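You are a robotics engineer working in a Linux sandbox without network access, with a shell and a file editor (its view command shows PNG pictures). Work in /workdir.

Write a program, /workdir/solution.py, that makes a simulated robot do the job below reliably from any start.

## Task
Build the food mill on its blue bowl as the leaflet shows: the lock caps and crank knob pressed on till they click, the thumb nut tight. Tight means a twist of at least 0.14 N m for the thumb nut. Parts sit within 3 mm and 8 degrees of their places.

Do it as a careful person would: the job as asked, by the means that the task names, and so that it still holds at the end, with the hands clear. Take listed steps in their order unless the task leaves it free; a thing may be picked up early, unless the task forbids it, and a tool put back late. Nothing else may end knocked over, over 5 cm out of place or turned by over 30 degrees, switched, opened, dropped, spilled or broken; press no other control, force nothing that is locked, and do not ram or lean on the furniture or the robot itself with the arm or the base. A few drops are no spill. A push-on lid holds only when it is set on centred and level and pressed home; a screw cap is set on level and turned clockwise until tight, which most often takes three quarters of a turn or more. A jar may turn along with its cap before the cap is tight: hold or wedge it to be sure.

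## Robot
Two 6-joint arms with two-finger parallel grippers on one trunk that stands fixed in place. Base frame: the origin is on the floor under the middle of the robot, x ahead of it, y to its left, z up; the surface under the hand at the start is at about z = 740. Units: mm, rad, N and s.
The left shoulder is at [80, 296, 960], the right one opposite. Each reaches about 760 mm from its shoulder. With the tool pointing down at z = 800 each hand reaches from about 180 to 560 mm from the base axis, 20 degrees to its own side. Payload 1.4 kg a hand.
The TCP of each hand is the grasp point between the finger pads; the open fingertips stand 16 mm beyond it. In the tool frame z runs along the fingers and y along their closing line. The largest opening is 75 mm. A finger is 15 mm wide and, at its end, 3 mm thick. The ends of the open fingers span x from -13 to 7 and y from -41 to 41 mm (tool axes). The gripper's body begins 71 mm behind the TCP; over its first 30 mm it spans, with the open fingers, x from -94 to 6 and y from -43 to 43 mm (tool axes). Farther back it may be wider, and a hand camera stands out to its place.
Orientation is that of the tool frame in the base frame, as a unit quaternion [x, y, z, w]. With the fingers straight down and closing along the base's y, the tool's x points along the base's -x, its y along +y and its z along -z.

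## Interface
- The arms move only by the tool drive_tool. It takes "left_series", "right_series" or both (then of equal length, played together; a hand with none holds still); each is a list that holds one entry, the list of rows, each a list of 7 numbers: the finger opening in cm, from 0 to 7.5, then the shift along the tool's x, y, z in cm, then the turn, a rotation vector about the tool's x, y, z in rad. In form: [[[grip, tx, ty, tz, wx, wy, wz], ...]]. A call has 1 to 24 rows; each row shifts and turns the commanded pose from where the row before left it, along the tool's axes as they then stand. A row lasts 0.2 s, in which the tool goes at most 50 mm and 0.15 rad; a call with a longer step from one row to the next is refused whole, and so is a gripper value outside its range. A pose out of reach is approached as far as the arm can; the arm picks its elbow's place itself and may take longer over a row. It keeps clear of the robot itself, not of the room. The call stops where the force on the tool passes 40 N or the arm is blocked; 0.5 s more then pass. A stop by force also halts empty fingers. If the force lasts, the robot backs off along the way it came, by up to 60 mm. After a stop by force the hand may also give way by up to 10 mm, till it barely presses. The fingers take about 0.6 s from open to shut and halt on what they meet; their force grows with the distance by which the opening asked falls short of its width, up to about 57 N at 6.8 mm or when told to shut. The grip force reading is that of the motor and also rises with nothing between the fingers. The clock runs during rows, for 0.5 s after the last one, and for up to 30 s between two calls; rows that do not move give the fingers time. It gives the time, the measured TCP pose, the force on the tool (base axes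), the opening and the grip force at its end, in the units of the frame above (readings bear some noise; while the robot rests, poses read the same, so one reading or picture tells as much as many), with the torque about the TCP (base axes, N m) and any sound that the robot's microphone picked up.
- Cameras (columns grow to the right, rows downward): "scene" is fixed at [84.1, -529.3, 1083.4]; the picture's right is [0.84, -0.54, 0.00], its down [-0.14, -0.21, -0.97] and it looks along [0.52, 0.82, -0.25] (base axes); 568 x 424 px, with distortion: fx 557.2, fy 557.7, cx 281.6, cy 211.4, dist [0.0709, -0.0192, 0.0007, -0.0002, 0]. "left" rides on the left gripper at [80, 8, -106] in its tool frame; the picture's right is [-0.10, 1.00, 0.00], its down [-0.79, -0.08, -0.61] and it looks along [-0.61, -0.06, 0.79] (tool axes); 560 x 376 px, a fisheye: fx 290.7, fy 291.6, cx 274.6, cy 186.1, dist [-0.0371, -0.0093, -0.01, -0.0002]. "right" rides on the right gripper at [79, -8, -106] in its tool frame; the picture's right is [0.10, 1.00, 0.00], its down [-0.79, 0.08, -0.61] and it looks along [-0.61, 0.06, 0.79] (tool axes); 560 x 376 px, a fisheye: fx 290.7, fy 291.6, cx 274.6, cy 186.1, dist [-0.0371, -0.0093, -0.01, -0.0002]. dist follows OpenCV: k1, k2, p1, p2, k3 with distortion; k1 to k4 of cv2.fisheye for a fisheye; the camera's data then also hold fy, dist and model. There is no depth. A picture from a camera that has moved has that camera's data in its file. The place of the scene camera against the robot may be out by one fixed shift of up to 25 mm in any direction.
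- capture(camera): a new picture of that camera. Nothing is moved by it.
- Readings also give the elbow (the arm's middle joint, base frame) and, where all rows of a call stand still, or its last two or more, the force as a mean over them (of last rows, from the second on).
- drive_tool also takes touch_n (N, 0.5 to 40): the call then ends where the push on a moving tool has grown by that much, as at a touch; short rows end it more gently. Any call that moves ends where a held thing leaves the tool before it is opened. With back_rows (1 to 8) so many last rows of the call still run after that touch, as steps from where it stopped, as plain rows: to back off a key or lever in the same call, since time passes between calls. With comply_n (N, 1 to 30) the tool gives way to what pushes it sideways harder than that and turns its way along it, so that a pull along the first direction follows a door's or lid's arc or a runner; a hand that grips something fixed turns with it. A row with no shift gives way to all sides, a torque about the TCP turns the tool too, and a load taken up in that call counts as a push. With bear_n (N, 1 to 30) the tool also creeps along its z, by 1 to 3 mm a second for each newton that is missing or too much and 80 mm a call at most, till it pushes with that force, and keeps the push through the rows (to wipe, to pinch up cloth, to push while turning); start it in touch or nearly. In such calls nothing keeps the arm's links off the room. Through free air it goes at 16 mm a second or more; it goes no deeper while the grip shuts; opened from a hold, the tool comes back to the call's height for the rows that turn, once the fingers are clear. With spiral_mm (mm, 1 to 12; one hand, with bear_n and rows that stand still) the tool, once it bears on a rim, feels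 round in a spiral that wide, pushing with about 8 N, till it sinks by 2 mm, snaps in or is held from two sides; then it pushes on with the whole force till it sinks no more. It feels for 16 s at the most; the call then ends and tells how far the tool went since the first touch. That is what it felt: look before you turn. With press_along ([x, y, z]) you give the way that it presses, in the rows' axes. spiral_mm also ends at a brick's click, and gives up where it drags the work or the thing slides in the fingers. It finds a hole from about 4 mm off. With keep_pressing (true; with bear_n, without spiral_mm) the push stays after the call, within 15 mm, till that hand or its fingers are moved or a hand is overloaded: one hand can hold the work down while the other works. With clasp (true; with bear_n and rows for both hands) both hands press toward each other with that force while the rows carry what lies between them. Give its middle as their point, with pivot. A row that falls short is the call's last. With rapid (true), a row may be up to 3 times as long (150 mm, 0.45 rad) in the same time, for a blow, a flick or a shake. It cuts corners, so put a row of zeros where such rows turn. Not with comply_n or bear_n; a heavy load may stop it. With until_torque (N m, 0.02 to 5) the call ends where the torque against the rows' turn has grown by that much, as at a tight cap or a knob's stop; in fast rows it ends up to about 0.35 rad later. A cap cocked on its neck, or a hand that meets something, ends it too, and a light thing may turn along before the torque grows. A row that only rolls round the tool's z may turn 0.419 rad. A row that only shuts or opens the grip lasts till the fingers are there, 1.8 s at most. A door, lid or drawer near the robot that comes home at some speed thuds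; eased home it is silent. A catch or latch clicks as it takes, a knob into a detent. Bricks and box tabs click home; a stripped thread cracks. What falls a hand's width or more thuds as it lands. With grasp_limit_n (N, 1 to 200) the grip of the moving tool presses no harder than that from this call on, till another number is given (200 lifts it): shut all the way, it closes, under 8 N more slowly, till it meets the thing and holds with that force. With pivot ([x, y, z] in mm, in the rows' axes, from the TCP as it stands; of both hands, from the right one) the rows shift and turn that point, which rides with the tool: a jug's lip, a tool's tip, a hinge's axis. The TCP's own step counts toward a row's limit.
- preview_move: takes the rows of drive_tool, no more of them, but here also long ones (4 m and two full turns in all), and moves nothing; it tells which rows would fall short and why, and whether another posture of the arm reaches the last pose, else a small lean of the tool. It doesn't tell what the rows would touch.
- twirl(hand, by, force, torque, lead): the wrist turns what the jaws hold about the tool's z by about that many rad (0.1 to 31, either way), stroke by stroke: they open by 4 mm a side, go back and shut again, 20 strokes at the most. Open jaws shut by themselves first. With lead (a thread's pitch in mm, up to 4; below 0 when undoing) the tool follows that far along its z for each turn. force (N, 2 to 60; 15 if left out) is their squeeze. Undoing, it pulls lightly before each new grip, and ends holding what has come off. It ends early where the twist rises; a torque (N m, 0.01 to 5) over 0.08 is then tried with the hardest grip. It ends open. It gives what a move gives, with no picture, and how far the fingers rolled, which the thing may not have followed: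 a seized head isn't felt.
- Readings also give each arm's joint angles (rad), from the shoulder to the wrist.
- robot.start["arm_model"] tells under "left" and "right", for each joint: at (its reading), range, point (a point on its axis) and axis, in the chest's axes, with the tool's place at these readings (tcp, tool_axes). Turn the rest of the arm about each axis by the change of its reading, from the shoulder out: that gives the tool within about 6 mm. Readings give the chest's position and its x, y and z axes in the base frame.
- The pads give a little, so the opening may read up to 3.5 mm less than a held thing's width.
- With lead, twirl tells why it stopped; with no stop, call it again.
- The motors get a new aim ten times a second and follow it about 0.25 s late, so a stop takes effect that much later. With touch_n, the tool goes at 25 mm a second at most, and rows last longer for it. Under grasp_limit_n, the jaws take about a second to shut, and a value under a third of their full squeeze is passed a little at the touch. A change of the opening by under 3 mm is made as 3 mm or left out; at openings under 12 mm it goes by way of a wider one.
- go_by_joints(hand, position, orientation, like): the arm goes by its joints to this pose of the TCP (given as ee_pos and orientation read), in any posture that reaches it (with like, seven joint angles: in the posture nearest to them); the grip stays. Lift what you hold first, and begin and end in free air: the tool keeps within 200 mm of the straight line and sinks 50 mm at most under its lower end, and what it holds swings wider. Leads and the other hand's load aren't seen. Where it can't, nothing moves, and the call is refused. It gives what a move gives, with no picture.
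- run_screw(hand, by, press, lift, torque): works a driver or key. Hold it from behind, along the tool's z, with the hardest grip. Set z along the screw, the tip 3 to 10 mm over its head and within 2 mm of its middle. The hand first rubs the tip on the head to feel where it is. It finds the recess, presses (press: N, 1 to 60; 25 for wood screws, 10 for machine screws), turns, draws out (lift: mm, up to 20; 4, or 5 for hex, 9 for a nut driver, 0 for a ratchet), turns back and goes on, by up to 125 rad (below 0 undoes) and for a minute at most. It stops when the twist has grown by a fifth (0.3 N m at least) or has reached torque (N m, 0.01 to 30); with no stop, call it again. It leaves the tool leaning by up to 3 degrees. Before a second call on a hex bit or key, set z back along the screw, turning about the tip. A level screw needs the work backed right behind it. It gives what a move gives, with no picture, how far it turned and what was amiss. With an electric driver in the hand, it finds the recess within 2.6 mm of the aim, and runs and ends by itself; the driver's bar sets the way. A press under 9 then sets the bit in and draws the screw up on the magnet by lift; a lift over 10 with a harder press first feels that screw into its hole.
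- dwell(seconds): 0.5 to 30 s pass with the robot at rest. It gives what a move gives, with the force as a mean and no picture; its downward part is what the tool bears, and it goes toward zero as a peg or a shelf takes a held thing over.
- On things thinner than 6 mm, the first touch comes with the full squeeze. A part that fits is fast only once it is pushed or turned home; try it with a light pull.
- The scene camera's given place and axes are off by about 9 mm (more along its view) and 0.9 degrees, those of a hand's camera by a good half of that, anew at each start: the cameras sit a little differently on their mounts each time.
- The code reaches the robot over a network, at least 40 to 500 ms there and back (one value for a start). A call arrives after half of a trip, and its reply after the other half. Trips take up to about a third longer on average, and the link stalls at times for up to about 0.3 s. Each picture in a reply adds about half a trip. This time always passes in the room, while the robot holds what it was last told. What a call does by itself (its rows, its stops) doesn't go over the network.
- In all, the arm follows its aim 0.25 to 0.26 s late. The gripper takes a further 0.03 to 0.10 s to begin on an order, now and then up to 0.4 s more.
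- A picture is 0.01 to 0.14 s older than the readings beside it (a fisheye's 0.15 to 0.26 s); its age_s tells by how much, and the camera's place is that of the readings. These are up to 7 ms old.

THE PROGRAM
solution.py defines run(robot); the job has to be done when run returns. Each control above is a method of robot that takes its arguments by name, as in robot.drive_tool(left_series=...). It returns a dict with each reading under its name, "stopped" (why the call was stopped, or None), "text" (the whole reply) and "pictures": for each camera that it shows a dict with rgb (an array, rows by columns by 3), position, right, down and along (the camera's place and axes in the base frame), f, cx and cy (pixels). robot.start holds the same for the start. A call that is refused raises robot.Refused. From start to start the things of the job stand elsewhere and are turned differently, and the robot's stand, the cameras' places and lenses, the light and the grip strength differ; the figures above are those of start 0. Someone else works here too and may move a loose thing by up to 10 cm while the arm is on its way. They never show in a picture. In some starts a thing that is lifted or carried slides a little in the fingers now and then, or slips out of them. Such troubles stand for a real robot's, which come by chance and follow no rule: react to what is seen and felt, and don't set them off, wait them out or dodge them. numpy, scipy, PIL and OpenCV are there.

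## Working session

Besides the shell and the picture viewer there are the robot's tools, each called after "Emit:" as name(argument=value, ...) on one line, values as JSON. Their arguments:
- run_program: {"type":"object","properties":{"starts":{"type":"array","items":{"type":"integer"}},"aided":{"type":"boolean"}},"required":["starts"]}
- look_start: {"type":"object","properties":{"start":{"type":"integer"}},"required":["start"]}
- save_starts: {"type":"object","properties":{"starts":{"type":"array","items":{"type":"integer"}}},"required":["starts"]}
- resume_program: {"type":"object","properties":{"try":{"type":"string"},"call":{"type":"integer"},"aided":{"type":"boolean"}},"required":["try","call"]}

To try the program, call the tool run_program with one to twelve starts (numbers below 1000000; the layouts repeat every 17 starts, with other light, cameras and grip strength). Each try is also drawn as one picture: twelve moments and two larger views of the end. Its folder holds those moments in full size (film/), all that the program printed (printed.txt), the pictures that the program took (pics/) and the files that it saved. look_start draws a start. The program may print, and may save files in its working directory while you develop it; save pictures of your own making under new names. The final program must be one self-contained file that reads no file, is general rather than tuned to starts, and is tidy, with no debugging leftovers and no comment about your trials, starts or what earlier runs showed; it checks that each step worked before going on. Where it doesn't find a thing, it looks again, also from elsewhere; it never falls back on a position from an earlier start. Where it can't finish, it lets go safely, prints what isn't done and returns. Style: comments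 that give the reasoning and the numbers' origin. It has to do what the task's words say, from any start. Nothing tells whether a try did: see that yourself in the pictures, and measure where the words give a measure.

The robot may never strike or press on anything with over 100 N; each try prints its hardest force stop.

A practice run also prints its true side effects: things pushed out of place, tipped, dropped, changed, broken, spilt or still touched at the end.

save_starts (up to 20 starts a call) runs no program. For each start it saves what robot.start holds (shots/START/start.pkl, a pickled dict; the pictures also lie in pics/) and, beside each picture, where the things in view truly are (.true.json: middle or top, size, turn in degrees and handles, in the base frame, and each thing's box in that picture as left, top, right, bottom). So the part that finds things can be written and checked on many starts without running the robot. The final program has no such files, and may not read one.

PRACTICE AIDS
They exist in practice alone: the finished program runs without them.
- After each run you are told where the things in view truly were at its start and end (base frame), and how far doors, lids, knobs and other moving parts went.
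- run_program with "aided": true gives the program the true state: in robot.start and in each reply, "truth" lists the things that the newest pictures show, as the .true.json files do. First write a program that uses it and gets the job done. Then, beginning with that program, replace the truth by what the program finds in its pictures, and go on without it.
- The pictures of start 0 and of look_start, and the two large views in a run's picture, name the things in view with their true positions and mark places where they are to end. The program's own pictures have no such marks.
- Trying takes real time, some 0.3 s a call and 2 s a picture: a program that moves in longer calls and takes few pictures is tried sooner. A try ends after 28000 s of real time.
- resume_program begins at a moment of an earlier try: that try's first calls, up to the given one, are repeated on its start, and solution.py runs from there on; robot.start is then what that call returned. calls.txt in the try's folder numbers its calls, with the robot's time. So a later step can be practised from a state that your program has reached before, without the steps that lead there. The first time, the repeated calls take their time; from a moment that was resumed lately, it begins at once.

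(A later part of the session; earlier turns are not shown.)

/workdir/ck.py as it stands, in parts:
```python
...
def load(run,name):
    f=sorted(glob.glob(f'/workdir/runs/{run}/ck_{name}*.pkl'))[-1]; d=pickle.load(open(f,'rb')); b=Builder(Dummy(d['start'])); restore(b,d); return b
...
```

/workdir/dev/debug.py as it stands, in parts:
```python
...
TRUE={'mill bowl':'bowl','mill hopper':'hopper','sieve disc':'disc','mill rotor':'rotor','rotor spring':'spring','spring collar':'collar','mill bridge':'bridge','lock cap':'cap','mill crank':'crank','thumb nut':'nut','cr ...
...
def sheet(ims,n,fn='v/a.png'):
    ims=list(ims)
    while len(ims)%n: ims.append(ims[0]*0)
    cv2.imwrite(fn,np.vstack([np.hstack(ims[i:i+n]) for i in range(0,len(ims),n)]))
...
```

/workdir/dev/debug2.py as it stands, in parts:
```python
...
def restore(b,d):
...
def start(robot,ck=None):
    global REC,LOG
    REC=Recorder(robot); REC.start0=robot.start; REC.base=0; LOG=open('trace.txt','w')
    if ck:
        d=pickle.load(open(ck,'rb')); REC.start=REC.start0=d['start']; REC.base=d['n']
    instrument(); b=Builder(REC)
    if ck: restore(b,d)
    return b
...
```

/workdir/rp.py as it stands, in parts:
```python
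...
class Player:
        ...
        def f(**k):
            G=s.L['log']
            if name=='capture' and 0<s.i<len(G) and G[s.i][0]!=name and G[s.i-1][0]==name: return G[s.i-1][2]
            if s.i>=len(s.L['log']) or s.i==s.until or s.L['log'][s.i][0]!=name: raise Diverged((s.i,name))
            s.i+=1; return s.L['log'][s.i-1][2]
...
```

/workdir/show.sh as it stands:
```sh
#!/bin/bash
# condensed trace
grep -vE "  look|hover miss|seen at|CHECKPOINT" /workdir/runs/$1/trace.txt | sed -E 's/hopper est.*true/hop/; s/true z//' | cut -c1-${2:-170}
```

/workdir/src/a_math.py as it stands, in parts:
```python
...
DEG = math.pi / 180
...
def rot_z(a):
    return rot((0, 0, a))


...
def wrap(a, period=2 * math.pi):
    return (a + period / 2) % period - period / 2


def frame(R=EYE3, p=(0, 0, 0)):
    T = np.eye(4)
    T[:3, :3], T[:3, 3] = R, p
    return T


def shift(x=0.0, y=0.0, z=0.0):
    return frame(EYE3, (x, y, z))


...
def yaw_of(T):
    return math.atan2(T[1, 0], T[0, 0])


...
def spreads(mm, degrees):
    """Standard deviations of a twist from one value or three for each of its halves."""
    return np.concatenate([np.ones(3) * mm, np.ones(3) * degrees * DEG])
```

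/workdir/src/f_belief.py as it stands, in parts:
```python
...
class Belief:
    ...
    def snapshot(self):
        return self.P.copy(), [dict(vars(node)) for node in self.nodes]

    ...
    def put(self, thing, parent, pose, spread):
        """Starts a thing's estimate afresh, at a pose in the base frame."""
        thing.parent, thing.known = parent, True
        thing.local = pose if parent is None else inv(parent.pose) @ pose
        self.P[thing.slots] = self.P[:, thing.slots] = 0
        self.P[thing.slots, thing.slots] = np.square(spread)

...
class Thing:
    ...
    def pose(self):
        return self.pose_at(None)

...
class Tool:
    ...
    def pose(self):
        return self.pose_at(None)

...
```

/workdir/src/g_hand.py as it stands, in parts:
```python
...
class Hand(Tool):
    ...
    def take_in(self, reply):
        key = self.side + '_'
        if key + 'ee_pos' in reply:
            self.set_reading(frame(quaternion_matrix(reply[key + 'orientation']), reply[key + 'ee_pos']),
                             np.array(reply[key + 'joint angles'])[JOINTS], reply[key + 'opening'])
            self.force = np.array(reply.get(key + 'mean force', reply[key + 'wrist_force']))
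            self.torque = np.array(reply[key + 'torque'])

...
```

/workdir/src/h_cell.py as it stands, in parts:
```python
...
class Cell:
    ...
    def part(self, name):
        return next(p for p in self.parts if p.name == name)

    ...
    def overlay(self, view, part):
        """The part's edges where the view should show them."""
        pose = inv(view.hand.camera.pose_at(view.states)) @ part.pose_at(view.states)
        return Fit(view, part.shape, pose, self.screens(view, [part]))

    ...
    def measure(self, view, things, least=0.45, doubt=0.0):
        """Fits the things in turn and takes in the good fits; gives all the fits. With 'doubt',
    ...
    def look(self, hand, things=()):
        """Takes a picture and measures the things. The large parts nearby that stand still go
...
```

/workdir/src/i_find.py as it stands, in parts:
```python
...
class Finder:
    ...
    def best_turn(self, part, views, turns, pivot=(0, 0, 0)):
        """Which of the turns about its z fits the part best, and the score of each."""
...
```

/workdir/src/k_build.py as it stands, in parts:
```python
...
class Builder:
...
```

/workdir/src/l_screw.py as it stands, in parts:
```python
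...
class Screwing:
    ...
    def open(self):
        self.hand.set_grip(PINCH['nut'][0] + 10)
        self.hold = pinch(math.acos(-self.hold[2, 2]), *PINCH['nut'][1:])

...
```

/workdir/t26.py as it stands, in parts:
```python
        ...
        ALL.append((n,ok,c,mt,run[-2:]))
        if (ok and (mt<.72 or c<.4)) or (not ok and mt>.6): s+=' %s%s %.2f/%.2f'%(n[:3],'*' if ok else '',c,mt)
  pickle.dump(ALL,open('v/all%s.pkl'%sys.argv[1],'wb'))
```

```bash
cd /workdir; for r in 029_start41 030_start41 031_start41 032_start41; do echo == $r; ./show.sh $r 200 | head -50; done; ls dev
```

```text
== 029_start41
[3]  pick left pitch 22 spring est [313.2 341.3 750.3] y-0 t0.0 z740.4 true [313 345 750] y-172 t0 z740
[12]  picked left open 14.3 slid [ 0.5 -0.1 -0.2 -1.3  1.9 -0. ]
[51]  lower spring -> 1.3 at [ 0.6  0.6 -1.6] F [-0.96  0.47  8.97]
[52]   !! ['the left tool went since the first touch: [0.0, 0.6, 0.0]']
[65]  lower spring -> 1.5 at [-0.6  1.3 -0.4] F [ 0.59 -0.37  6.28]
[66]   !! ['the left tool went since the first touch: [1.8, -1.2, -44.3]', 'stopped in row 2 (left hand): it sank and bears again, or is held from two sides; the commanded pose is now the measured one
[79]  lower spring -> 0.4 at [-0.1  0.6 -1.8] F [-0.42 -0.66  7.64]
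[80]   !! ['the left tool went since the first touch: [0.1, 1.1, 0.0]']
[92]  lower spring -> 2.5 at [-0.  -0.1 -0.7] F [-1.73 -0.02 10.72]
[93]   !! ['the left tool went since the first touch: [-0.8, 2.5, -29.0]', 'stopped in row 2 (left hand): it sank and bears again, or is held from two sides; the commanded pose is now the measured one
[95]   SURPRISE l rotor
[105]  lower spring -> 1.4 at [ 1.5  0.3 -1. ] F [-1.14  0.32  8.21]
[106]   !! ['the left tool went since the first touch: [-2.5, -1.9, -44.6]', 'stopped in row 2 (left hand): it sank and bears again, or is held from two sides; the commanded pose is now the measured o
[119]  lower spring -> -0.2 at [ 1.  -0.2 -2.1] F [-2.85  0.79  6.45]
[120]   !! ['the left tool went since the first touch: [-1.2, -0.1, -0.5]']
[135]  lower spring -> -10.2 at [ -1.   -0.5 -10.2] F [-1.24  0.34  0.17]
[150]  lower spring -> -0.5 at [ 0.7  0.4 -2.2] F [-1.42  0.91  4.86]
[151]   !! ['the left tool went since the first touch: [-2.0, 1.1, -44.6]', 'stopped in row 2 (left hand): it sank and bears again, or is held from two sides; the commanded pose is now the measured on
== 030_start41
== 031_start41
== 032_start41
[6]  lower spring -> -2.5 at [ 1.6 -0.7 -4.8] F [-2.91  0.41  7.23]
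[9]  lower spring -> 2.7 at [ 2.2  0.2 -0.1] F [-1.41  0.31 11.32]
[23]  lower spring -> -8.1 at [ 1.2  0.1 -9.7] F [-0.65 -0.36  5.35]
[25]  lower spring -> -11.7 at [ -4.3   1.3 -12. ] F [ 1.03 -0.05  1.28]
[37]  lower spring -> -3.4 at [ 1.7 -0.8 -4.8] F [-1.16  0.41  4.95]
[39]  lower spring -> 2.4 at [ 0.4 -0.9  0.9] F [0.71 0.09 4.28]
[52]  lower spring -> -5.7 at [ 0.1 -0.  -7.4] F [-1.55 -0.15  6.  ]
[55]  lower spring -> -11.3 at [ -1.8   1.7 -11.5] F [0.5  0.3  0.62]
[66]  lower spring -> -7.9 at [ 1.3 -0.1 -9.1] F [-0.85  0.12  4.74]
[69]  lower spring -> -8.7 at [-1.8  0.7 -9.1] F [1.13 0.18 1.11]
[82]  lower spring -> -2.8 at [ 0.3 -1.1 -4.4] F [0.15 1.04 5.52]
[84]  lower spring -> 2.9 at [ 1.7 -2.4  0.9] F [ 0.04 -0.08  7.29]
[98]  lower spring -> -9.0 at [  1.4  -0.4 -10.3] F [-2.14  0.41  4.31]
[100]  lower spring -> -9.0 at [-2.1  1.7 -9.3] F [1.04 0.17 1.14]
[113]  lower spring -> -8.9 at [  1.   -0.3 -10. ] F [-0.29  0.45  4.11]
[115]  lower spring -> -9.1 at [-3.8  0.3 -9.3] F [-0.39 -0.1   0.88]
[130]  lower spring -> -9.6 at [ -0.5   1.1 -10. ] F [-0.8  -0.24  1.37]
[132]   SURPRISE l rotor
[133]   SURPRISE r spring
[142]  lower spring -> 0.5 at [ 0.3  0.4 -1.8] F [ 0.07 -0.14  7.42]
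[143]   !! ['the left tool went since the first touch: [1.7, -1.1, -44.2]', 'stopped in row 2 (left hand): it sank and bears again, or is held from two sides; the commanded pose is now the measured on
[145]   SURPRISE l rotor
[157]  lower spring -> -0.9 at [-0.2  0.2 -3.2] F [-0.35  0.07  8.28]
[158]   !! ['the left tool went since the first touch: [1.5, 0.7, -44.1]', 'stopped in row 2 (left hand): it sank and bears again, or is held from two sides; the commanded pose is now the measured one
[171]  lower spring -> -9.1 at [-0.1 -0.2 -9.4] F [-1.    0.08  0.94]
[173]   SURPRISE l rotor
[186]  lower spring -> -9.2 at [ 1.2  0.5 -9.5] F [-1.37  0.32  0.57]
[200]  lower spring -> 1.2 at [ 0.6  0.1 -1.5] F [-1.76  0.7   9.76]
[201]   !! ['the left tool went since the first touch: [-3.4, 0.6, -10.9]', 'stopped in row 2 (left hand): it sank and bears again, or is held from two sides; the commanded pose is now the measured on
[212]  lower spring -> 0.1 at [-1.7  0.8 -1.3] F [ 0.51 -0.61  3.53]
[213]   !! ['the left tool went since the first touch: [2.8, -0.5, -44.1]', 'stopped in row 2 (left hand): it sank and bears again, or is held from two sides; the commanded pose is now the measured on
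[226]  lower spring -> -0.2 at [ 0.5  1.  -2.4] F [-0.54  0.62  7.38]
[227]   !! ['the left tool went since the first touch: [2.1, -0.4, -44.1]', 'stopped in row 2 (left hand): it sank and bears again, or is held from two sides; the commanded pose is now the measured on
[230]   SURPRISE l rotor
base.py
base2.py
cal0.py
debug.py
debug2.py
e1.py
e2.py
e3.py
e4.py
e5.py
full.py
geo.py
kin.py
shapes_p.py
x1.py
x10.py
x11.py
x12.py
x13.py
x14.py
x15.py
x16.py
x17.py
x18.py
x2.py
x3.py
x4.py
x5.py
x6.py
x7.py
x8.py
x9.py
```

```bash
cd /workdir; cp -r src bak/src_1245; sed -n 278,322p src/i_find.py; cat src/a_math.py | sed -n 1,127p
```

```text
        nearby = [(x, y), (x + 60, y + 50), (x - 50, y - 50)] if part.known else []
        views = self.sweep(nearby, 270)
        if views and self.find(part, views, (x, y), 170, rests):
            return
        for points in (OVERVIEW, self.outskirts()):
            views += self.sweep(points)
            if self.find(part, views, rests=rests):
                return
        raise Setback(f'the {part.name} is nowhere to be seen')

    def confirm(self, hand, part):
        """Looks at a loose part and its neighbours from close by; gives whether it is still there."""
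        cell = self.cell
        cell.go_see(hand, part.middle, 230, 15 * DEG, 75)
        near = [p for p in cell.parts if p.known and p.parent is None and p is not part and norm(p.middle - part.middle) < 170]
        self.belief.loosen(part, spreads((1.5, 1.5, 0), (0, 0, 2)), shift(*part.middle))
        view = cell.look(hand, sorted(near, key=lambda p: -p.shape.radius) + [part])
        for thing in near:
            fit = view.fits[thing]
            if fit.seen > 0.7 and fit.match < 0.35 and not any(p.parent is thing for p in cell.parts):
                before = self.belief.snapshot()
                if not self.find(thing, [view], thing.middle[:2], 130):
                    self.belief.restore(before)
        return view.fits[part].match > 0.55

    def orient(self, hand, part):
        """Tells which end of a lying part has the bore: from the front it shows as a dark spot."""
        axis, heading = math.atan2(part.pose[1, 2], part.pose[0, 2]), hand.heading_to(part.middle)
        for aside in (0.7, 1.0, 0.4):
            self.cell.go_see(hand, part.middle, 210, 25 * DEG, 75, heading + aside * wrap(axis - heading, math.pi))
            view = self.cell.look(hand, [part])
            T = view.fits[part].pose
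            eye, height = inv(T)[:3, 3], part.shape.height
            end = height * (eye[2] > height / 2)
            if view.fits[part].good and abs(unit(eye - end * UP)[2]) > 0.42:
                core, face = (view.sample(view.light, view.pixel(apply(T, np.vstack(
                    [sample_circle(0, 0, end, r, 1)[0] for r in radii])))[None]).mean() for radii in ((1, 2.2), (6.3, 7.3)))
                # A bore gives under 0.15 of the face's light, a closed end over 0.55.
                if (core < 0.35 * face) != (end == 0):
                    self.lay(part, turning(part.middle, math.pi) @ part.pose, 1.5, 3)
                    self.cell.measure(view, [part])
                return
        raise Setback(f'the ends of the {part.name} can\'t be told apart')


import itertools
import math

import cv2
import numpy as np
from scipy import ndimage
from scipy.linalg import block_diag
from scipy.spatial import ConvexHull

# ----------------------------------------------------------------------------------------------
# Frames. Lengths are mm and angles rad; a pose is a 4x4 matrix; a twist is (shift, turn).
# ----------------------------------------------------------------------------------------------

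DEG = math.pi / 180
TABLE = 740.0                       # given height of the table; it also fixes the estimate's z
UP = np.array([0.0, 0.0, 1.0])
EYE3 = np.eye(3)
FREE = math.inf


def rot(turn):
    return cv2.Rodrigues(np.asarray(turn, float).reshape(3, 1))[0]


def turn_of(R):
    """Rotation vector of a rotation matrix."""
    w = np.array([R[2, 1] - R[1, 2], R[0, 2] - R[2, 0], R[1, 0] - R[0, 1]]) / 2
    sine, cosine = math.sqrt(w @ w), (R[0, 0] + R[1, 1] + R[2, 2] - 1) / 2
    if cosine < -0.9:
        return cv2.Rodrigues(np.ascontiguousarray(R))[0].ravel()
    return w * (math.atan2(sine, cosine) / sine) if sine > 1e-12 else w


def rot_x(a):
    return rot((a, 0, 0))


def rot_y(a):
    return rot((0, a, 0))


def rot_z(a):
    return rot((0, 0, a))


def quaternion_matrix(q):
    v, w = np.asarray(q[:3], float), q[3]
    return rot(unit(v) * 2 * math.atan2(norm(v), w))


def norm(v):
    return np.linalg.norm(v, axis=-1)


def unit(v):
    v = np.asarray(v, float)
    return v / np.maximum(norm(v), 1e-12)[..., None]


def cross(a, b):
    return np.array([a[1] * b[2] - a[2] * b[1], a[2] * b[0] - a[0] * b[2], a[0] * b[1] - a[1] * b[0]])


def skew(v):
    return np.array([[0, -v[2], v[1]], [v[2], 0, -v[0]], [-v[1], v[0], 0]])


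def wrap(a, period=2 * math.pi):
    return (a + period / 2) % period - period / 2


def frame(R=EYE3, p=(0, 0, 0)):
    T = np.eye(4)
    T[:3, :3], T[:3, 3] = R, p
    return T


def shift(x=0.0, y=0.0, z=0.0):
    return frame(EYE3, (x, y, z))


def turning(point, a):
    """A turn about the vertical through a point."""
    return frame(rot_z(a), point - rot_z(a) @ point)


def inv(T):
    return frame(T[:3, :3].T, -T[:3, :3].T @ T[:3, 3])


def apply(T, X):
    return np.asarray(X, float) @ T[:3, :3].T + T[:3, 3]


def pose_of(twist):
    return frame(rot(twist[3:]), twist[:3])


def twist_of(T):
    return np.concatenate([T[:3, 3], turn_of(T[:3, :3])])


def adjoint(T):
    """Carries a twist given in frame T into T's parent frame."""
    A = np.zeros((6, 6))
    A[:3, :3] = A[3:, 3:] = T[:3, :3]
    A[:3, 3:] = skew(T[:3, 3]) @ T[:3, :3]
    return A


def yaw_of(T):
    return math.atan2(T[1, 0], T[0, 0])


def tilt_of(T):
    return math.acos(min(1.0, max(-1.0, T[2, 2])))


def angle_between(a, b):
    return math.acos(min(1.0, max(-1.0, float(unit(a) @ unit(b)))))


def spreads(mm, degrees):
    """Standard deviations of a twist from one value or three for each of its halves."""
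    return np.concatenate([np.ones(3) * mm, np.ones(3) * degrees * DEG])
```

```bash
cd /workdir; cat src/d_sight.py; ./show.sh 034_start45 200 | grep -vE "stroke|nut over|widest|SURPRISE" | head -70
```

```text
# ----------------------------------------------------------------------------------------------
# Seeing. A thing's pose is measured by laying its model's edges over those of a picture.
# ----------------------------------------------------------------------------------------------

class View:
    """One picture of a hand's fisheye, with the states that both arms had when it was taken."""

    BINS = 8                        # edge directions told apart in the coarse search

    def __init__(self, picture, hand, states):
        self.hand, self.states = hand, states
        self.rgb = picture['rgb']
        self.focal = np.array([picture['f'], picture['fy']])
        self.centre = np.array([picture['cx'], picture['cy']])
        self.k = np.array(picture['dist'])
        self.size = np.array(self.rgb.shape[1::-1])
        # The lens blurs light, not grey values: edges lie unbiased only in the squared picture.
        self.light = cv2.GaussianBlur((self.rgb.astype(np.float32) / 255) ** 2, (0, 0), 0.6)
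        steps = norm(np.diff(self.light[20:200:3, 120:440], axis=1))
        self.grain = float(np.median(steps / (self.light[20:200:3, 121:440].mean(2) + 0.02)))
        self.strength = self.tints = None

    def pixel(self, x):
        """Pixels of points in the camera's frame (OpenCV's fisheye model)."""
        r = np.maximum(np.hypot(x[..., 0], x[..., 1]), 1e-9)
        angle = np.arctan2(r, x[..., 2])
        return x[..., :2] * (angle * self.stretch(angle) / r)[..., None] * self.focal + self.centre

    def stretch(self, angle):
        t, k = np.minimum(angle, 1.25) ** 2, self.k
        return 1 + t * (k[0] + t * (k[1] + t * (k[2] + t * k[3])))

    def ray(self, uv):
        m = (np.asarray(uv, float) - self.centre) / self.focal
        r = angle = np.maximum(norm(m), 1e-9)
        for _ in range(8):
            angle = r / self.stretch(angle)
        return np.concatenate([m * (np.sin(angle) / r)[..., None], np.cos(angle)[..., None]], -1)

    def inside(self, uv):
        """Within the frame and short of the fisheye's dark rim."""
        return ((uv > 4) & (uv < self.size - 5)).all(-1) & (norm(uv - self.centre) < 268)

    def sample(self, image, uv):
        """Interpolated values at an array (rows, columns, 2) of pixels."""
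        return cv2.remap(image, uv.astype(np.float32), None, cv2.INTER_LINEAR, borderMode=cv2.BORDER_REPLICATE)

    def linearise(self, T, X):
        """Pixels of a thing's points X, and their change with a twist in the thing's frame."""
        x = apply(T, X)
        uv = self.pixel(x)
        slide = np.stack([self.pixel(x + 0.01 * T[:3, i]) - uv for i in range(3)], -1) / 0.01
        return uv, np.concatenate([slide, np.cross(X[:, None], slide)], -1)

    def edge_score(self, uv, normals):
        """Mean edge strength (0 to 1) across the normals, for many placings uv of some points."""
        if self.strength is None:
            smooth = cv2.GaussianBlur(np.log(self.light + 0.02), (0, 0), 1.0)
            gx, gy = cv2.Sobel(smooth, -1, 1, 0, scale=1 / 8), cv2.Sobel(smooth, -1, 0, 1, scale=1 / 8)
            xx, xy, yy = (gx * gx).sum(2), (gx * gy).sum(2), (gy * gy).sum(2)
            a = np.arange(self.BINS) * math.pi / self.BINS
            g = np.sqrt(np.maximum([c * c * xx + 2 * c * s * xy + s * s * yy
                                    for c, s in zip(np.cos(a).tolist(), np.sin(a).tolist())], 0))
            g = np.maximum(g - np.roll(g, self.BINS // 2, 0) - 0.3 * self.grain, 0)
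            self.strength = g / (g + 0.12)
        bins = np.round(np.arctan2(normals[:, 1], normals[:, 0]) * self.BINS / math.pi).astype(int) % self.BINS
        uv = np.clip(uv + 0.5, 0, self.size - 1).astype(int)
        return self.strength[bins, uv[..., 1], uv[..., 0]].mean(-1)

    def nearest_edges(self, uv, normals, reach):
        """For each point, how far along its normal the likeliest edge lies, and its weight."""
        steps = np.arange(-reach - 1, reach + 1.01, 0.5)
        across = uv[:, None] + steps[None, :, None] * normals[:, None]
        along = (normals[:, ::-1] * (1.1, -1.1))[:, None]
        profile = sum(self.sample(self.light, across + k * along) for k in (-1, 0, 1)) / 3
        slope, level = norm(profile[:, 2:] - profile[:, :-2]), profile[:, 1:-1].mean(2) + 0.02
        peak = (slope[:, 1:-1] >= slope[:, :-2]) & (slope[:, 1:-1] > slope[:, 2:])
        merit = peak * np.sqrt(slope / level)[:, 1:-1] * np.exp(-0.5 * (steps[2:-2] / (0.6 * reach)) ** 2)
        i, j = np.arange(len(uv)), merit.argmax(1) + 1
        a, b, c = slope[i, j - 1], slope[i, j], slope[i, j + 1]
        offset = steps[1:-1][j] + 0.25 * (a - c) / np.minimum(a - 2 * b + c, -1e-9)
        weight = np.clip((b / level[i, j] - 1.3 * self.grain - 0.01) / (0.08 + self.grain), 0, 1)
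        weight *= merit.max(1) > 0
        return np.where(weight > 0, offset, 0), weight


class Fit:
    """A shape laid over a picture. 'pose' is in the camera's frame; 'screens' lists the shapes
    that may hide it, with their poses in that frame."""

    def __init__(self, view, shape, pose, screens):
        self.view, self.shape, self.pose, self.screens = view, shape, pose, screens
        self.match = self.seen = 0.0
        self.information, self.pull = np.zeros((6, 6)), np.zeros(6)
        self.trace()

    def trace(self):
        """Lists the edge points that the camera should see, about 3 pixels apart."""
        view, T = self.view, self.pose
        eye = inv(T)[:3, 3]
        self.scale = norm(eye - self.shape.middle) / view.focal[0]          # mm a pixel
        X, tangents = self.shape.edges(eye, max(3 * self.scale, self.shape.radius / 22))
        own = np.flatnonzero(~self.shape.hides(X, eye))
        keep = own[view.inside(view.pixel(apply(T, X[own])))]
        for shape, pose in self.screens:
            into = inv(pose)
            keep = keep[~shape.hides(apply(into @ T, X[keep]), into[:3, 3])]
        self.X, self.tangents, self.seen = X[keep], tangents[keep], len(keep) / max(len(own), 1)

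    def project(self):
        uv, J = self.view.linearise(self.pose, self.X)
        along = unit(np.einsum('nij,nj->ni', J[..., :3], self.tangents))
        return uv, along[:, ::-1] * (1, -1), J

    def search(self, spread):
        """Moves to the best overlap within three deviations: first over a grid of shifts in
        the picture, then over random draws of all the other freedoms."""
        uv, normals, J = (a[::len(self.X) // 120 + 1] for a in self.project())
        to_pixels = J.mean(0)
        wander = to_pixels @ spread @ to_pixels.T + 0.01 * np.eye(2)
        gain = spread @ to_pixels.T @ np.linalg.inv(wander)
        far = np.minimum(3.2 * np.sqrt(np.diag(wander)), 90)
        stride = max(1.2, math.sqrt(far.prod()) / 40)
        grid = np.stack(np.meshgrid(*(np.arange(-(f // stride), f // stride + 1) * stride for f in far)), -1)
        twists = grid.reshape(-1, 2) @ gain.T
        values, vectors = np.linalg.eigh(spread - gain @ wander @ gain.T + gain @ gain.T)
        root = vectors * np.sqrt(np.maximum(values, 0))
        firmness = np.linalg.inv(spread)
        rng = np.random.default_rng(0)
        for shrink in (1.2, 0.6, 0.3, 0.0):
            placed = uv + (twists @ J.reshape(-1, 6).T).reshape(len(twists), -1, 2)
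            score = self.view.edge_score(placed, normals) - 0.006 * (twists @ firmness * twists).sum(1)
            best = twists[np.argsort(-score)[:6]]
            twists = np.vstack([best, np.repeat(best, 80, 0) + shrink * rng.normal(size=(80 * len(best), 6)) @ root.T])
        self.pose = self.pose @ pose_of(best[0])
        self.trace()

    def refine(self, spread):
        """Fits the pose to the edges, given its covariance beforehand. 'match' becomes the
        share of the model's edge points that lie on an edge of the picture."""
        if len(self.X) < 10:
            return self
        start, firmness = self.pose, np.linalg.inv(spread)
        _, normals, J = self.project()
        J = np.einsum('ni,nij->nj', normals, J)
        unsure = math.sqrt((J @ spread * J).sum(1).mean())
        if unsure > 1.3:
            self.search(spread)
        for reach in (3.5, 2.5, 2.0, 2.0) if unsure > 0.7 else (2.5, 2.0):
            if len(self.X) < 10:
                return self
            uv, normals, J = self.project()
            J = np.einsum('ni,nij->nj', normals, J)
            offset, weight = self.view.nearest_edges(uv, normals, reach)
            # Two edges side by side blur into one, which lies between them.
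            apart = uv[:, None] - uv
            sideways = np.abs((apart * normals[:, None]).sum(2))
            twins = ((norm(apart) < 4) & (sideways > 0.9) & (sideways < 2.8)
                     & (np.abs(normals @ normals.T) > 0.9)).any(1)
            before, step = twist_of(inv(start) @ self.pose), np.zeros(6)
            for _ in range(4):
                miss = J @ step - offset
                w = weight * np.where(twins, 0.3, 1) / (1 + (miss / (reach / 4)) ** 2) / 0.45 ** 2
                self.information = J.T @ (J * w[:, None])
                step = np.linalg.solve(self.information + firmness, J.T @ (w * offset) - firmness @ before)
            miss = J @ step - offset
            self.pose, self.pull = self.pose @ pose_of(step), J.T @ (w * miss)
            self.match = float((np.minimum(2 * weight, 1) * (np.abs(miss) < np.where(twins, 1.4, 0.9))).mean())
            if reach > 2:
                self.trace()
        return self

    def evidence(self):
        """The pose, and the curvature and slope of the fit's cost there."""
        blunt = np.linalg.inv(np.eye(6) + self.information @ self.floor())
        return self.pose, blunt @ self.information, blunt @ self.pull

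    def floor(self):
        """Covariance of what no number of points averages out (blur, shading, the model's own
        errors): 0.15 pixel sideways, and 0.2 pixel on the thing's size and turn."""
        sight = self.shape.middle - inv(self.pose)[:3, 3]
        share = 0.2 * self.scale / self.shape.radius
        F = np.diag([(0.15 * self.scale) ** 2] * 3 + [(1.5 * share) ** 2] * 3)
        F[:3, :3] += share ** 2 * np.outer(sight, sight)
        A = adjoint(shift(*self.shape.middle))
        return A @ F @ A.T


[0] == nut
[3]  pick left pitch 22 nut est [397.7 114.2 749.9] y-3 t0.2 z739.1 true [397 115 751] y94 t0 z740
[16]  picked left open 25.7 slid [ 0.2 -0.4 -0.  -0.7 -1.  -0. ]
[35]  lower nut -> 0.6 at [-0.3  1.2 -1.1] F [ 1.07 -0.44  5.93]
[205]  crank found crank est [549.3 127.8 880.9] y-68 t4.2 z869.5 true [549 128 879] y-68 t6 z863 nut proud 1.1
[211]  stop set [-26.84 -45.18  22.24] [ 0.52  0.83 -0.2 ]
[1123] SETBACK the nut does not get tight
[1123] WITHDRAW left None
[1126] WITHDRAW right None
[1129] == nut
[1174]  crank found crank est [557.6 133.6 881.6] y-46 t1.9 z869.2 true [558 167 881] y45 t1 z868 nut proud -0.2
[1181]  stop set [-27.29 -44.19  22.26] [ 0.51  0.83 -0.2 ]
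[2127] SETBACK the nut does not get tight
[2127] WITHDRAW left None
[2130] WITHDRAW right None
[2133] == nut
[2178]  crank found crank est [564.  161.3 881.4] y41 t1.4 z868.9 true [565 163 881] y40 t1 z868 nut proud -0.4
[2187]  stop set [-27.9  -43.62  21.32] [ 0.52  0.83 -0.2 ]
[3121] SETBACK the nut does not get tight
[3121] WITHDRAW left None
[3123] WITHDRAW right None
[3126] == nut
[3172]  crank found crank est [565.2 158.  881.8] y46 t1.5 z869.1 true [566 158 881] y46 t1 z868 nut proud -0.2
[3181]  stop set [-27.35 -41.93  22.98] [ 0.5   0.79 -0.34]
[3648] SETBACK the nut does not get tight
[3648] WITHDRAW left None
[3651] WITHDRAW right None
[3654] == nut
[3702]  crank found crank est [551.9 165.7 882. ] y84 t1.8 z869.4 true [553 166 881] y84 t0 z868 nut proud 0.0
[3710]  stop set [-28.22 -41.47  23.62] [ 0.51  0.79 -0.34]
[4172] SETBACK the nut does not get tight
[4172] WITHDRAW left None
[4175] WITHDRAW right None
[4178] == nut
[4221]  crank found crank est [564.7 161.3 881.9] y50 t1.1 z869.1 true [566 161 881] y49 t0 z868 nut proud -0.1
[4230]  stop set [-28.7  -41.95  23.17] [ 0.5   0.8  -0.34]
[4772] SETBACK the nut does not get tight
[4772] WITHDRAW left None
[4775] WITHDRAW right None
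[4778] == knob
[4786]  pick left pitch 22 knob est [335.4  64.5 751.4] y115 t89.8 z751.4 true [337  66 751] y-65 t88 z739
[4798]  picked left open 21.1 slid [-3.8  0.4  1.1  0.8  7.7 -0. ]
[4806]  lower knob -> 3.3 at [1.1 1.2 0.6] F [-2.05 -2.51  9.71]
[4811]  pick left pitch 14 knob est [381.5  59.6 751. ] y60 t90.0 z751.0 true [385  61 751] y-120 t88 z739
[4823]  picked left open 21.1 slid [ 1.4 -0.2  0.9 -0.2 -1.2  0. ]
[4876]  lower knob -> -8.6 at [ 0.5 -0.1 -9.3] F [-0.98  0.21  1.78]
[4883]   !! ['stopped in row 3 (left hand): the arm was blocked (hand on something outside); the commanded pose is now the measured one']
[4884] SETBACK the knob does not click
[4884] WITHDRAW left knob
[4893]  lower knob -> -1.2 at [-1.3 -0.4 -3.1] F [0.73 1.64 6.87]
[4898] WITHDRAW right None
[4901] == knob
[4908]  pick left pitch 14 knob est [381.2  57.9 750.9] y60 t89.9 z750.9 true [384  60 751] y-30 t90 z738
[4925]  picked left open 20.8 slid [ 0.3 -0.6  0.7 -1.1  0.5  0.1]
[4974]  lower knob -> -9.9 at [  0.1   0.2 -10.5] F [-0.16  0.06  1.43]
[4981]   !! ['stopped in row 4 (left hand): the arm was blocked (hand on something outside); the commanded pose is now the measured one']
[4982] SETBACK the knob does not click
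[4982] WITHDRAW left knob
[4991]  lower knob -> 0.0 at [-0.6  1.  -1.7] F [-0.68  1.36  6.77]
[4995] WITHDRAW right None
[4998] == knob
[5005]  pick left pitch 22 knob est [383.2  56.3 750.9] y59 t89.9 z750.8 true [386  58 751] y-31 t89 z735
[5016]  picked left open 21.1 slid [ 0.1 -0.1 -0.4 -0.  -2.3  0. ]
[5017]   !! ['heard: thud', 'stopped in row 7 (left hand): the held thing left the tool; the commanded pose is now the measured one']
[5017] SETBACK the left arm was stopped: stopped in row 7 (left hand): the held thing left the tool; the commanded pose is now the measured one
[5017] WITHDRAW left knob
[5020] WITHDRAW right None
[5023] == knob
[5027] SEARCH knob
[5037]  find True knob est [440.6 126.  751. ] y-118 t90.0 z751.0 true [442 125 751] y-30 t90 z738
```

```bash
cd /workdir; cat rp.py ck.py ov.py tr.py lg.py lib.py; ls runs/034_start45 runs/028_start41 | grep ck_ | tr '\n' ' '
```

```text
# offline replay of a logged run through the current sources
from lib import *
exec(compile(open('/workdir/dev/debug2.py').read(),'debug2','exec'),globals())
import lib
class Diverged(Exception): pass
class Player:
    class Refused(Exception): pass
    def __init__(s,run,until=None):
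        s.L=pickle.load(open(f'/workdir/runs/{run}/log.pkl','rb')); s.start=s.L['start']; s.i=0; s.p=list(s.L.get('previews',[])); s.until=until
    def preview_move(s,**k): return dict(text=s.p.pop(0) if s.p else 'every row')
    def __getattr__(s,name):
        def f(**k):
            G=s.L['log']
            if name=='capture' and 0<s.i<len(G) and G[s.i][0]!=name and G[s.i-1][0]==name: return G[s.i-1][2]
            if s.i>=len(s.L['log']) or s.i==s.until or s.L['log'][s.i][0]!=name: raise Diverged((s.i,name))
            s.i+=1; return s.L['log'][s.i-1][2]
        return f
def play(run,until=None,ck=None):
    os.makedirs('/tmp/rp',exist_ok=True); os.chdir('/tmp/rp')
    b=start(Player(run,until),ck)
    try: b.build()
    except Diverged as e: print('ended',e)
    os.chdir('/workdir'); return b
from lib import *
exec(compile(open('/workdir/dev/debug2.py').read(),'debug2','exec'),globals())
class Dummy:
    class Refused(Exception): pass
    def __init__(s,start): s.start=start
    def preview_move(s,**k): return dict(text='every row')
def load(run,name):
    f=sorted(glob.glob(f'/workdir/runs/{run}/ck_{name}*.pkl'))[-1]; d=pickle.load(open(f,'rb')); b=Builder(Dummy(d['start'])); restore(b,d); return b
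def goals(b,part): c=b.cell.part(SEATS[part.name][0]); return [c.pose@s for s in b.seats(part)]
import sys,glob,cv2,numpy as np
run=sys.argv[1]; ims=[]; full=sys.argv[2]=='f'
for n in sys.argv[2+full:]:
    f=glob.glob(f'/workdir/runs/{run}/ov/%04d_*.jpg'%int(n))[0]; im=cv2.imread(f)
    im=cv2.resize(im[:,40:1080],None,fx=.66,fy=.66,interpolation=cv2.INTER_AREA) if full else im[0:500,230:890].copy()
    cv2.putText(im,n,(5,20),0,.7,(0,0,255),2); ims.append(im)
k=min(len(ims),2) if len(ims)<=4 else 3
while len(ims)%k: ims.append(ims[0]*0)
im=np.vstack([np.hstack(ims[i:i+k]) for i in range(0,len(ims),k)])
if k==3: im=cv2.resize(im,None,fx=.7,fy=.7,interpolation=cv2.INTER_AREA)
cv2.imwrite('/workdir/v/a.png',im)
import sys,re
# tr.py RUN part [max lines] : the trace of one part
run,part=sys.argv[1:3]; n=int(sys.argv[3]) if len(sys.argv)>3 else 60; on=False; out=[]
for l in open(f'/workdir/runs/{run}/trace.txt'):
    m=re.match(r'\[\d+\] == (\w+)',l)
    if m: on=m.group(1)==part
    if on and 'CHECKPOINT' not in l: out.append(l.rstrip()[:190])
a=int(sys.argv[4]) if len(sys.argv)>4 else 0
print('\n'.join(out[a:a+n]))
import pickle,sys,re
L=pickle.load(open(f'/workdir/runs/{sys.argv[1]}/log.pkl','rb'))['log']
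a=int(sys.argv[2]); b=int(sys.argv[3]) if len(sys.argv)>3 else None
for i,(n,k,r) in list(enumerate(L))[a:b]:
    if n=='capture': print(i,n,k['camera']); continue
    side='right' if 'right_series' in k or k.get('hand')=='right' else 'left'
    rows=k.get(side+'_series',[[]])[0]
    extra=[l for l in r['text'].split('\n') if not re.match(r'(left_|right_|chest|clock|left joints|right joints|stops so far)',l)]
    print(i,n,side,len(rows),{x:y for x,y in k.items() if 'series' not in x},r.get('clock'),r.get(side+'_ee_pos'),'F',r.get(side+'_mean force',r.get(side+'_wrist_force')),'o',r.get(side+'_opening'),r.get(side+'_grip_force'),extra or '')
import os; os.environ["OMP_NUM_THREADS"]=os.environ["OPENBLAS_NUM_THREADS"]="1"
import glob
for _f in sorted(glob.glob('/workdir/src/*.py'))+['/workdir/dev/debug.py']: exec(compile(open(_f).read(),_f,'exec'))
ck_10_778.pkl ck_11_1111.pkl ck_11_1435.pkl ck_11_1736.pkl ck_1_20.pkl ck_2_109.pkl ck_2_153.pkl ck_2_197.pkl ck_2_66.pkl ck_3_271.pkl ck_4_317.pkl ck_5_406.pkl ck_6_478.pkl ck_7_541.pkl ck_8_617.pkl ck_8_629.pkl ck_8_641.pkl ck_8_653.pkl ck_9_718.pkl ck_end.pkl ck_screw.pkl ck_10_0.pkl ck_10_1129.pkl ck_10_2133.pkl ck_10_3126.pkl ck_10_3654.pkl ck_10_4178.pkl ck_11_4778.pkl ck_11_4901.pkl ck_11_4998.pkl ck_11_5023.pkl ck_11_5078.pkl ck_11_5163.pkl ck_end.pkl ck_screw.pkl ck_stop.pkl 
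```

```bash
cd /workdir; cat > t50.py <<'E'
from rp import *
import rp
N=int(sys.argv[1])
P=Player('034_start45'); P.i=N; P.p=[]
os.makedirs('/tmp/rp',exist_ok=True); os.chdir('/tmp/rp')
b=start(P,f'/workdir/runs/034_start45/ck_10_{N}.pkl')
# jump: feed readings up to the two pictures before 'crank found'
M=int(sys.argv[2]); G=P.L['log']; c=b.cell
views=[]
for i in range(N,M):
    n,k,r=G[i]
    for h in c.hands: h.take_in(r)
    if n=='capture' and i>=M-2:
        h=getattr(c,k['camera']); P.i=i
        v=c.look(h,[c.part('nut')]); views.append(v); print(k, [ (t['yaw']) for t in r['truth'] if 'crank'==TRUE.get(t['name'])])
crank=c.part('crank'); f=b.finder
def place(turn): c.belief.put(crank,crank.parent,crank.parent.pose@shift(z=77.5)@frame(rot_z(turn)),spreads(0.5,(1,1,3)))
place(0); y0=yaw_of(crank.pose); turns=np.arange(0,2*math.pi,4*DEG)
sc=f.best_turn(crank,views,turns)[1]
pk=sorted(np.flatnonzero((sc>=np.roll(sc,1))&(sc>np.roll(sc,-1))),key=lambda i:-sc[i])[:5]
s=c.belief.snapshot(); ims=[]
for i in pk:
    c.belief.restore(s); place(turns[i]); fs=[c.measure(v,[crank])[crank] for v in views]
    print('%.0f score %.2f'%(wrap(y0+turns[i])/DEG,sc[i]),['%.2f/%.2f'%(x.match,x.seen) for x in fs],'%.0f'%(yaw_of(crank.pose)/DEG))
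    ims+= [overlay(v,{crank:x})[0:500,230:890] for v,x in zip(views,fs)]
sheet(ims[:4],2,'/workdir/v/a.png')
E
for a in "2133 2178" "3654 3702" "1129 1174"; do timeout 200 python t50.py $a; done
```

```text
{'camera': 'right'} [40.0]
{'camera': 'right'} [40.0]
50 score 0.76 ['0.92/0.31', '0.92/0.32'] 40
34 score 0.76 ['0.57/0.60', '0.56/0.62'] 21
126 score 0.62 ['0.38/0.87', '0.38/0.87'] 126
102 score 0.52 ['0.52/0.86', '0.51/0.86'] 106
-34 score 0.52 ['0.38/0.83', '0.38/0.83'] -34
{'camera': 'right'} [84.0]
{'camera': 'right'} [84.0]
39 score 0.78 ['0.55/0.28', '0.60/0.28'] 38
79 score 0.75 ['0.79/0.82', '0.79/0.81'] 85
111 score 0.75 ['0.50/0.86', '0.50/0.86'] 121
99 score 0.73 ['0.43/0.85', '0.43/0.85'] 99
47 score 0.73 ['0.57/0.28', '0.61/0.28'] 48Traceback (most recent call last):
  File "/workdir/t50.py", line 15, in <module>
    v=c.look(h,[c.part('nut')]); views.append(v); print(k, [ (t['yaw']) for t in r['truth'] if 'crank'==TRUE.get(t['name'])])
  File "debug2", line 16, in g
    s.i+=1; return s.L['log'][s.i-1][2]
    ^^^^^^^^^^^^
  File "/workdir/src/h_cell.py", line 124, in look
    view = hand.photograph()
  File "/workdir/src/g_hand.py", line 188, in photograph
    picture = self.cell.call('capture', camera=self.side)['pictures'][self.side]
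              ~~~~~~~~~~~~~~~~~~~~~~~~~~~~~~~~~~~~~~~~~~~~~~~~~~~~~~~^^^^^^^^^^^
KeyError: 'left'
```

```bash
cd /workdir; cat > t50.py <<'E'
from rp import *
import rp
P=Player('034_start45'); G=P.L['log']
os.makedirs('/tmp/rp',exist_ok=True); os.chdir('/tmp/rp'); ims=[]
for N,M in ((1129,1174),(2133,2178),(3126,3172),(3654,3702),(4178,4221)):
    d=pickle.load(open(f'/workdir/runs/034_start45/ck_10_{N}.pkl','rb')); P.start=d['start']; b=Builder(P); restore(b,d); c=b.cell
    views={}
    for i in range(N,M):
        n,k,r=G[i]
        if n=='capture' and i>=M-4:
            for h in c.hands: h.take_in(r)
            h=getattr(c,k['camera']); P.capture=lambda **kw:r
            v=c.look(h,[c.part('nut')]); views[h]=v; tt=[ (t['yaw']) for t in r['truth'] if 'crank'==TRUE.get(t['name'])]
        for h in c.hands: h.take_in(r)
    views=list(views.values()); print(N,'true',tt,[v.hand.side for v in views])
    crank=c.part('crank'); f=b.finder
    def place(turn): c.belief.put(crank,crank.parent,crank.parent.pose@shift(z=77.5)@frame(rot_z(turn)),spreads(0.5,(1,1,3)))
    place(0); y0=yaw_of(crank.pose); turns=np.arange(0,2*math.pi,4*DEG)
    sc=f.best_turn(crank,views,turns)[1]
    pk=sorted(np.flatnonzero((sc>=np.roll(sc,1))&(sc>np.roll(sc,-1))),key=lambda i:-sc[i])[:5]
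    s=c.belief.snapshot()
    for i in pk:
        c.belief.restore(s); place(turns[i]); fs=[c.measure(v,[crank])[crank] for v in views]
        print('  %.0f score %.2f'%(wrap(y0+turns[i])/DEG,sc[i]),['%.2f/%.2f'%(x.match,x.seen) for x in fs],'%.0f'%(yaw_of(crank.pose)/DEG))
        if N==1129: ims+= [overlay(v,{crank:x})[0:500,230:890] for v,x in zip(views,fs)]
sheet(ims[:4],2,'/workdir/v/a.png')
E
timeout 400 python t50.py
```

```text
1129 true [45.0] ['left', 'right']
  43 score 0.54 ['0.75/0.87', '0.75/0.27'] 46
  -41 score 0.53 ['0.51/0.65', '0.37/0.89'] -36
  -49 score 0.48 ['0.69/0.55', '0.45/0.86'] -45
  127 score 0.39 ['0.23/0.88', '0.42/0.81'] 127
  103 score 0.38 ['0.41/0.87', '0.37/0.85'] 103
2133 true [40.0] ['left', 'right']
  38 score 0.66 ['0.82/0.87', '0.97/0.27'] 41
  -62 score 0.55 ['0.42/0.53', '0.50/0.85'] -76
  46 score 0.55 ['0.81/0.87', '0.97/0.31'] 41
  -42 score 0.52 ['0.39/0.48', '0.44/0.81'] -42
  -78 score 0.52 ['0.42/0.47', '0.39/0.89'] -78
3126 true [46.0] ['left', 'right']
  36 score 0.59 ['0.56/0.89', '0.97/0.25'] 44
  48 score 0.58 ['0.77/0.86', '0.96/0.23'] 46
  28 score 0.53 ['0.55/0.90', '0.93/0.25'] 44
  68 score 0.49 ['0.33/0.90', '0.32/0.62'] 68
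  60 score 0.45 ['0.78/0.86', '0.93/0.23'] 46
3654 true [84.0] ['left', 'right']
  81 score 0.79 ['0.74/0.87', '0.79/0.81'] 84
  37 score 0.59 ['0.34/0.85', '0.88/0.33'] 39
  49 score 0.57 ['0.35/0.85', '0.90/0.25'] 43
  93 score 0.55 ['0.74/0.87', '0.79/0.81'] 84
  101 score 0.55 ['0.74/0.87', '0.79/0.81'] 84
4178 true [49.0] ['left', 'right']
  46 score 0.57 ['0.71/0.89', '0.94/0.25'] 50
  -38 score 0.51 ['0.47/0.67', '0.49/0.82'] -33
  -30 score 0.51 ['0.49/0.53', '0.45/0.83'] -19
  98 score 0.49 ['0.34/0.89', '0.50/0.84'] 98
  -74 score 0.49 ['0.57/0.40', '0.40/0.84'] -82
```

View /workdir/v/a.png

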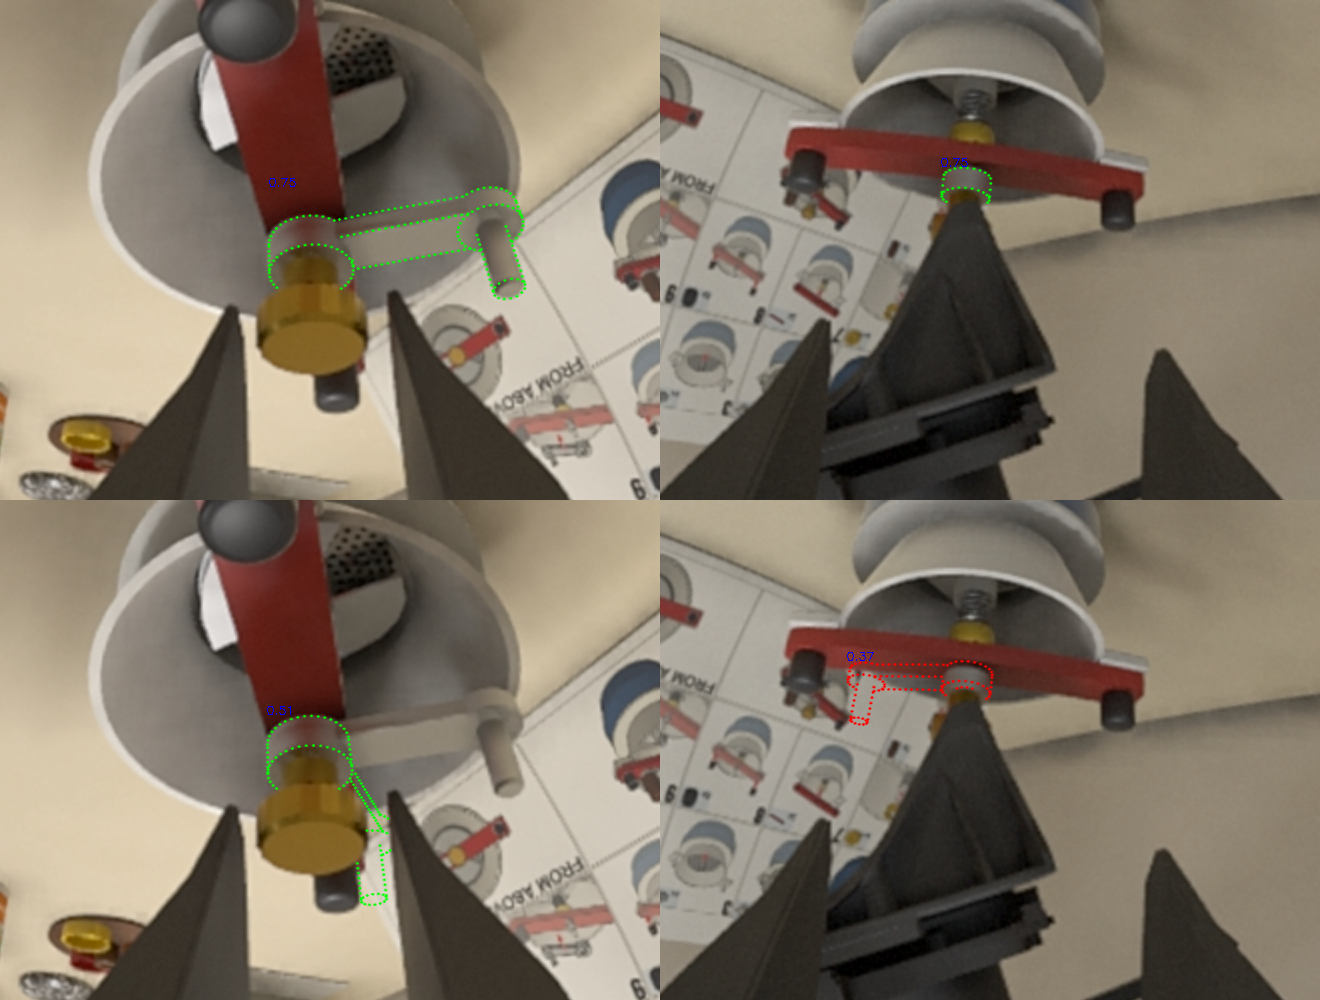

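```bash
cd /workdir; cat runs/028_start*/trace.txt | grep -E " lower " | awk '{n[$3]=n[$3]" "$5} END{for(k in n) print k":"n[k]}' | cut -c1-700; tail -3 runs/028_start41/trace.txt | cut -c1-250; python - <<'E'
import pickle
L=pickle.load(open('/workdir/runs/028_start41/log.pkl','rb'))['log']
for n,k,r in L[::-1]:
    t={x['name']:(x['yaw'],x['tilt']) for x in r.get('truth',[])}
    if 'mill rotor' in t and 'mill crank' in t: print(t); break
E
```

```text
rotor: 0.7 26.2 -0.3 1.2 29.1 27.4 27.0 28.6 26.7 28.2 26.5 28.4 4.0 1.0 0.3 0.2 1.4 2.0 0.0
cap: 2.0 -0.4 1.6 0.1 0.4 2.4 3.1 1.0
nut: 0.2 0.5 1.0
hopper: 2.2 2.9 1.7 2.6 0.5 2.8 2.6 2.0 2.8 2.1 1.1 2.3 1.9 1.7 1.5 1.2 2.8 1.5
knob: 3.5 3.8 3.9 4.2 0.5 20.0 19.8 19.6 18.7 19.6 19.1 20.1 19.9 -1.4 19.6 19.9 19.5 20.3 20.2 19.2 19.3 19.6 -3.4 19.2 19.5 18.0 1.2 1.1 -4.4 -0.1 -3.2 6.1 -4.5 5.4 -4.4 3.0
crank: 2.5 3.1 1.2 2.5 2.0
bridge: 2.4 2.0 1.5 2.3 1.9
spring: 46.2 46.1 44.9 44.8 46.2 45.3 1.2 0.8 45.1 1.0 44.8 45.6 -0.2 46.1 46.5 47.5 47.1 46.0 47.5 47.2 46.2 5.7 45.5 0.7 -0.2 0.8 -1.1 46.0 45.4 45.8 45.8 44.0 46.2 45.6 44.9 3.9 45.0 46.5 1.2 45.1 44.8 46.1 45.8 45.8 48.1 50.9 51.3 1.9
disc: 2.0 0.7 2.1 2.6 2.3 1.6 2.6 2.2 5.4 5.8 2.4 1.9 2.5 2.0 3.0 1.4 2.3 1.4 2.2 1.9 0.8 3.6 2.1 3.1 2.6 3.3 1.8 2.5 2.0 1.7 1.4 3.0 2.2 2.6 1.1
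collar: 0.8 0.8 1.6 0.6 0.7
[1914]   look r bow:0.00! hop:0.81 bri:0.81 cra:0.81 kno:0.88
[1914]  left knob est [531.3 235.6 889.6] y-60 t1.5 z873.8 true [534 240 890] y132 t1 z873 | hopper est [485.  222.7 830.3] y2 t0.2 z784.3 true [488 226 830] y1 t0 z784
[1914] CHECKPOINT end call 2161 cpu 94 clock [2255.3]
{'mill bowl': (-107.0, 0), 'mill hopper': (1.0, 0), 'sieve disc': (111.0, 0), 'mill rotor': (-37.0, 0), 'rotor spring': (168.0, 0), 'spring collar': (-130.0, 0), 'mill bridge': (1.0, 0), 'mill crank': (16.0, 1), 'lock cap': (110.0, 0), 'thumb nut': (62.0, 0), 'crank knob': (132.0, 1), 'leaflet': (-91.0, 0)}
```

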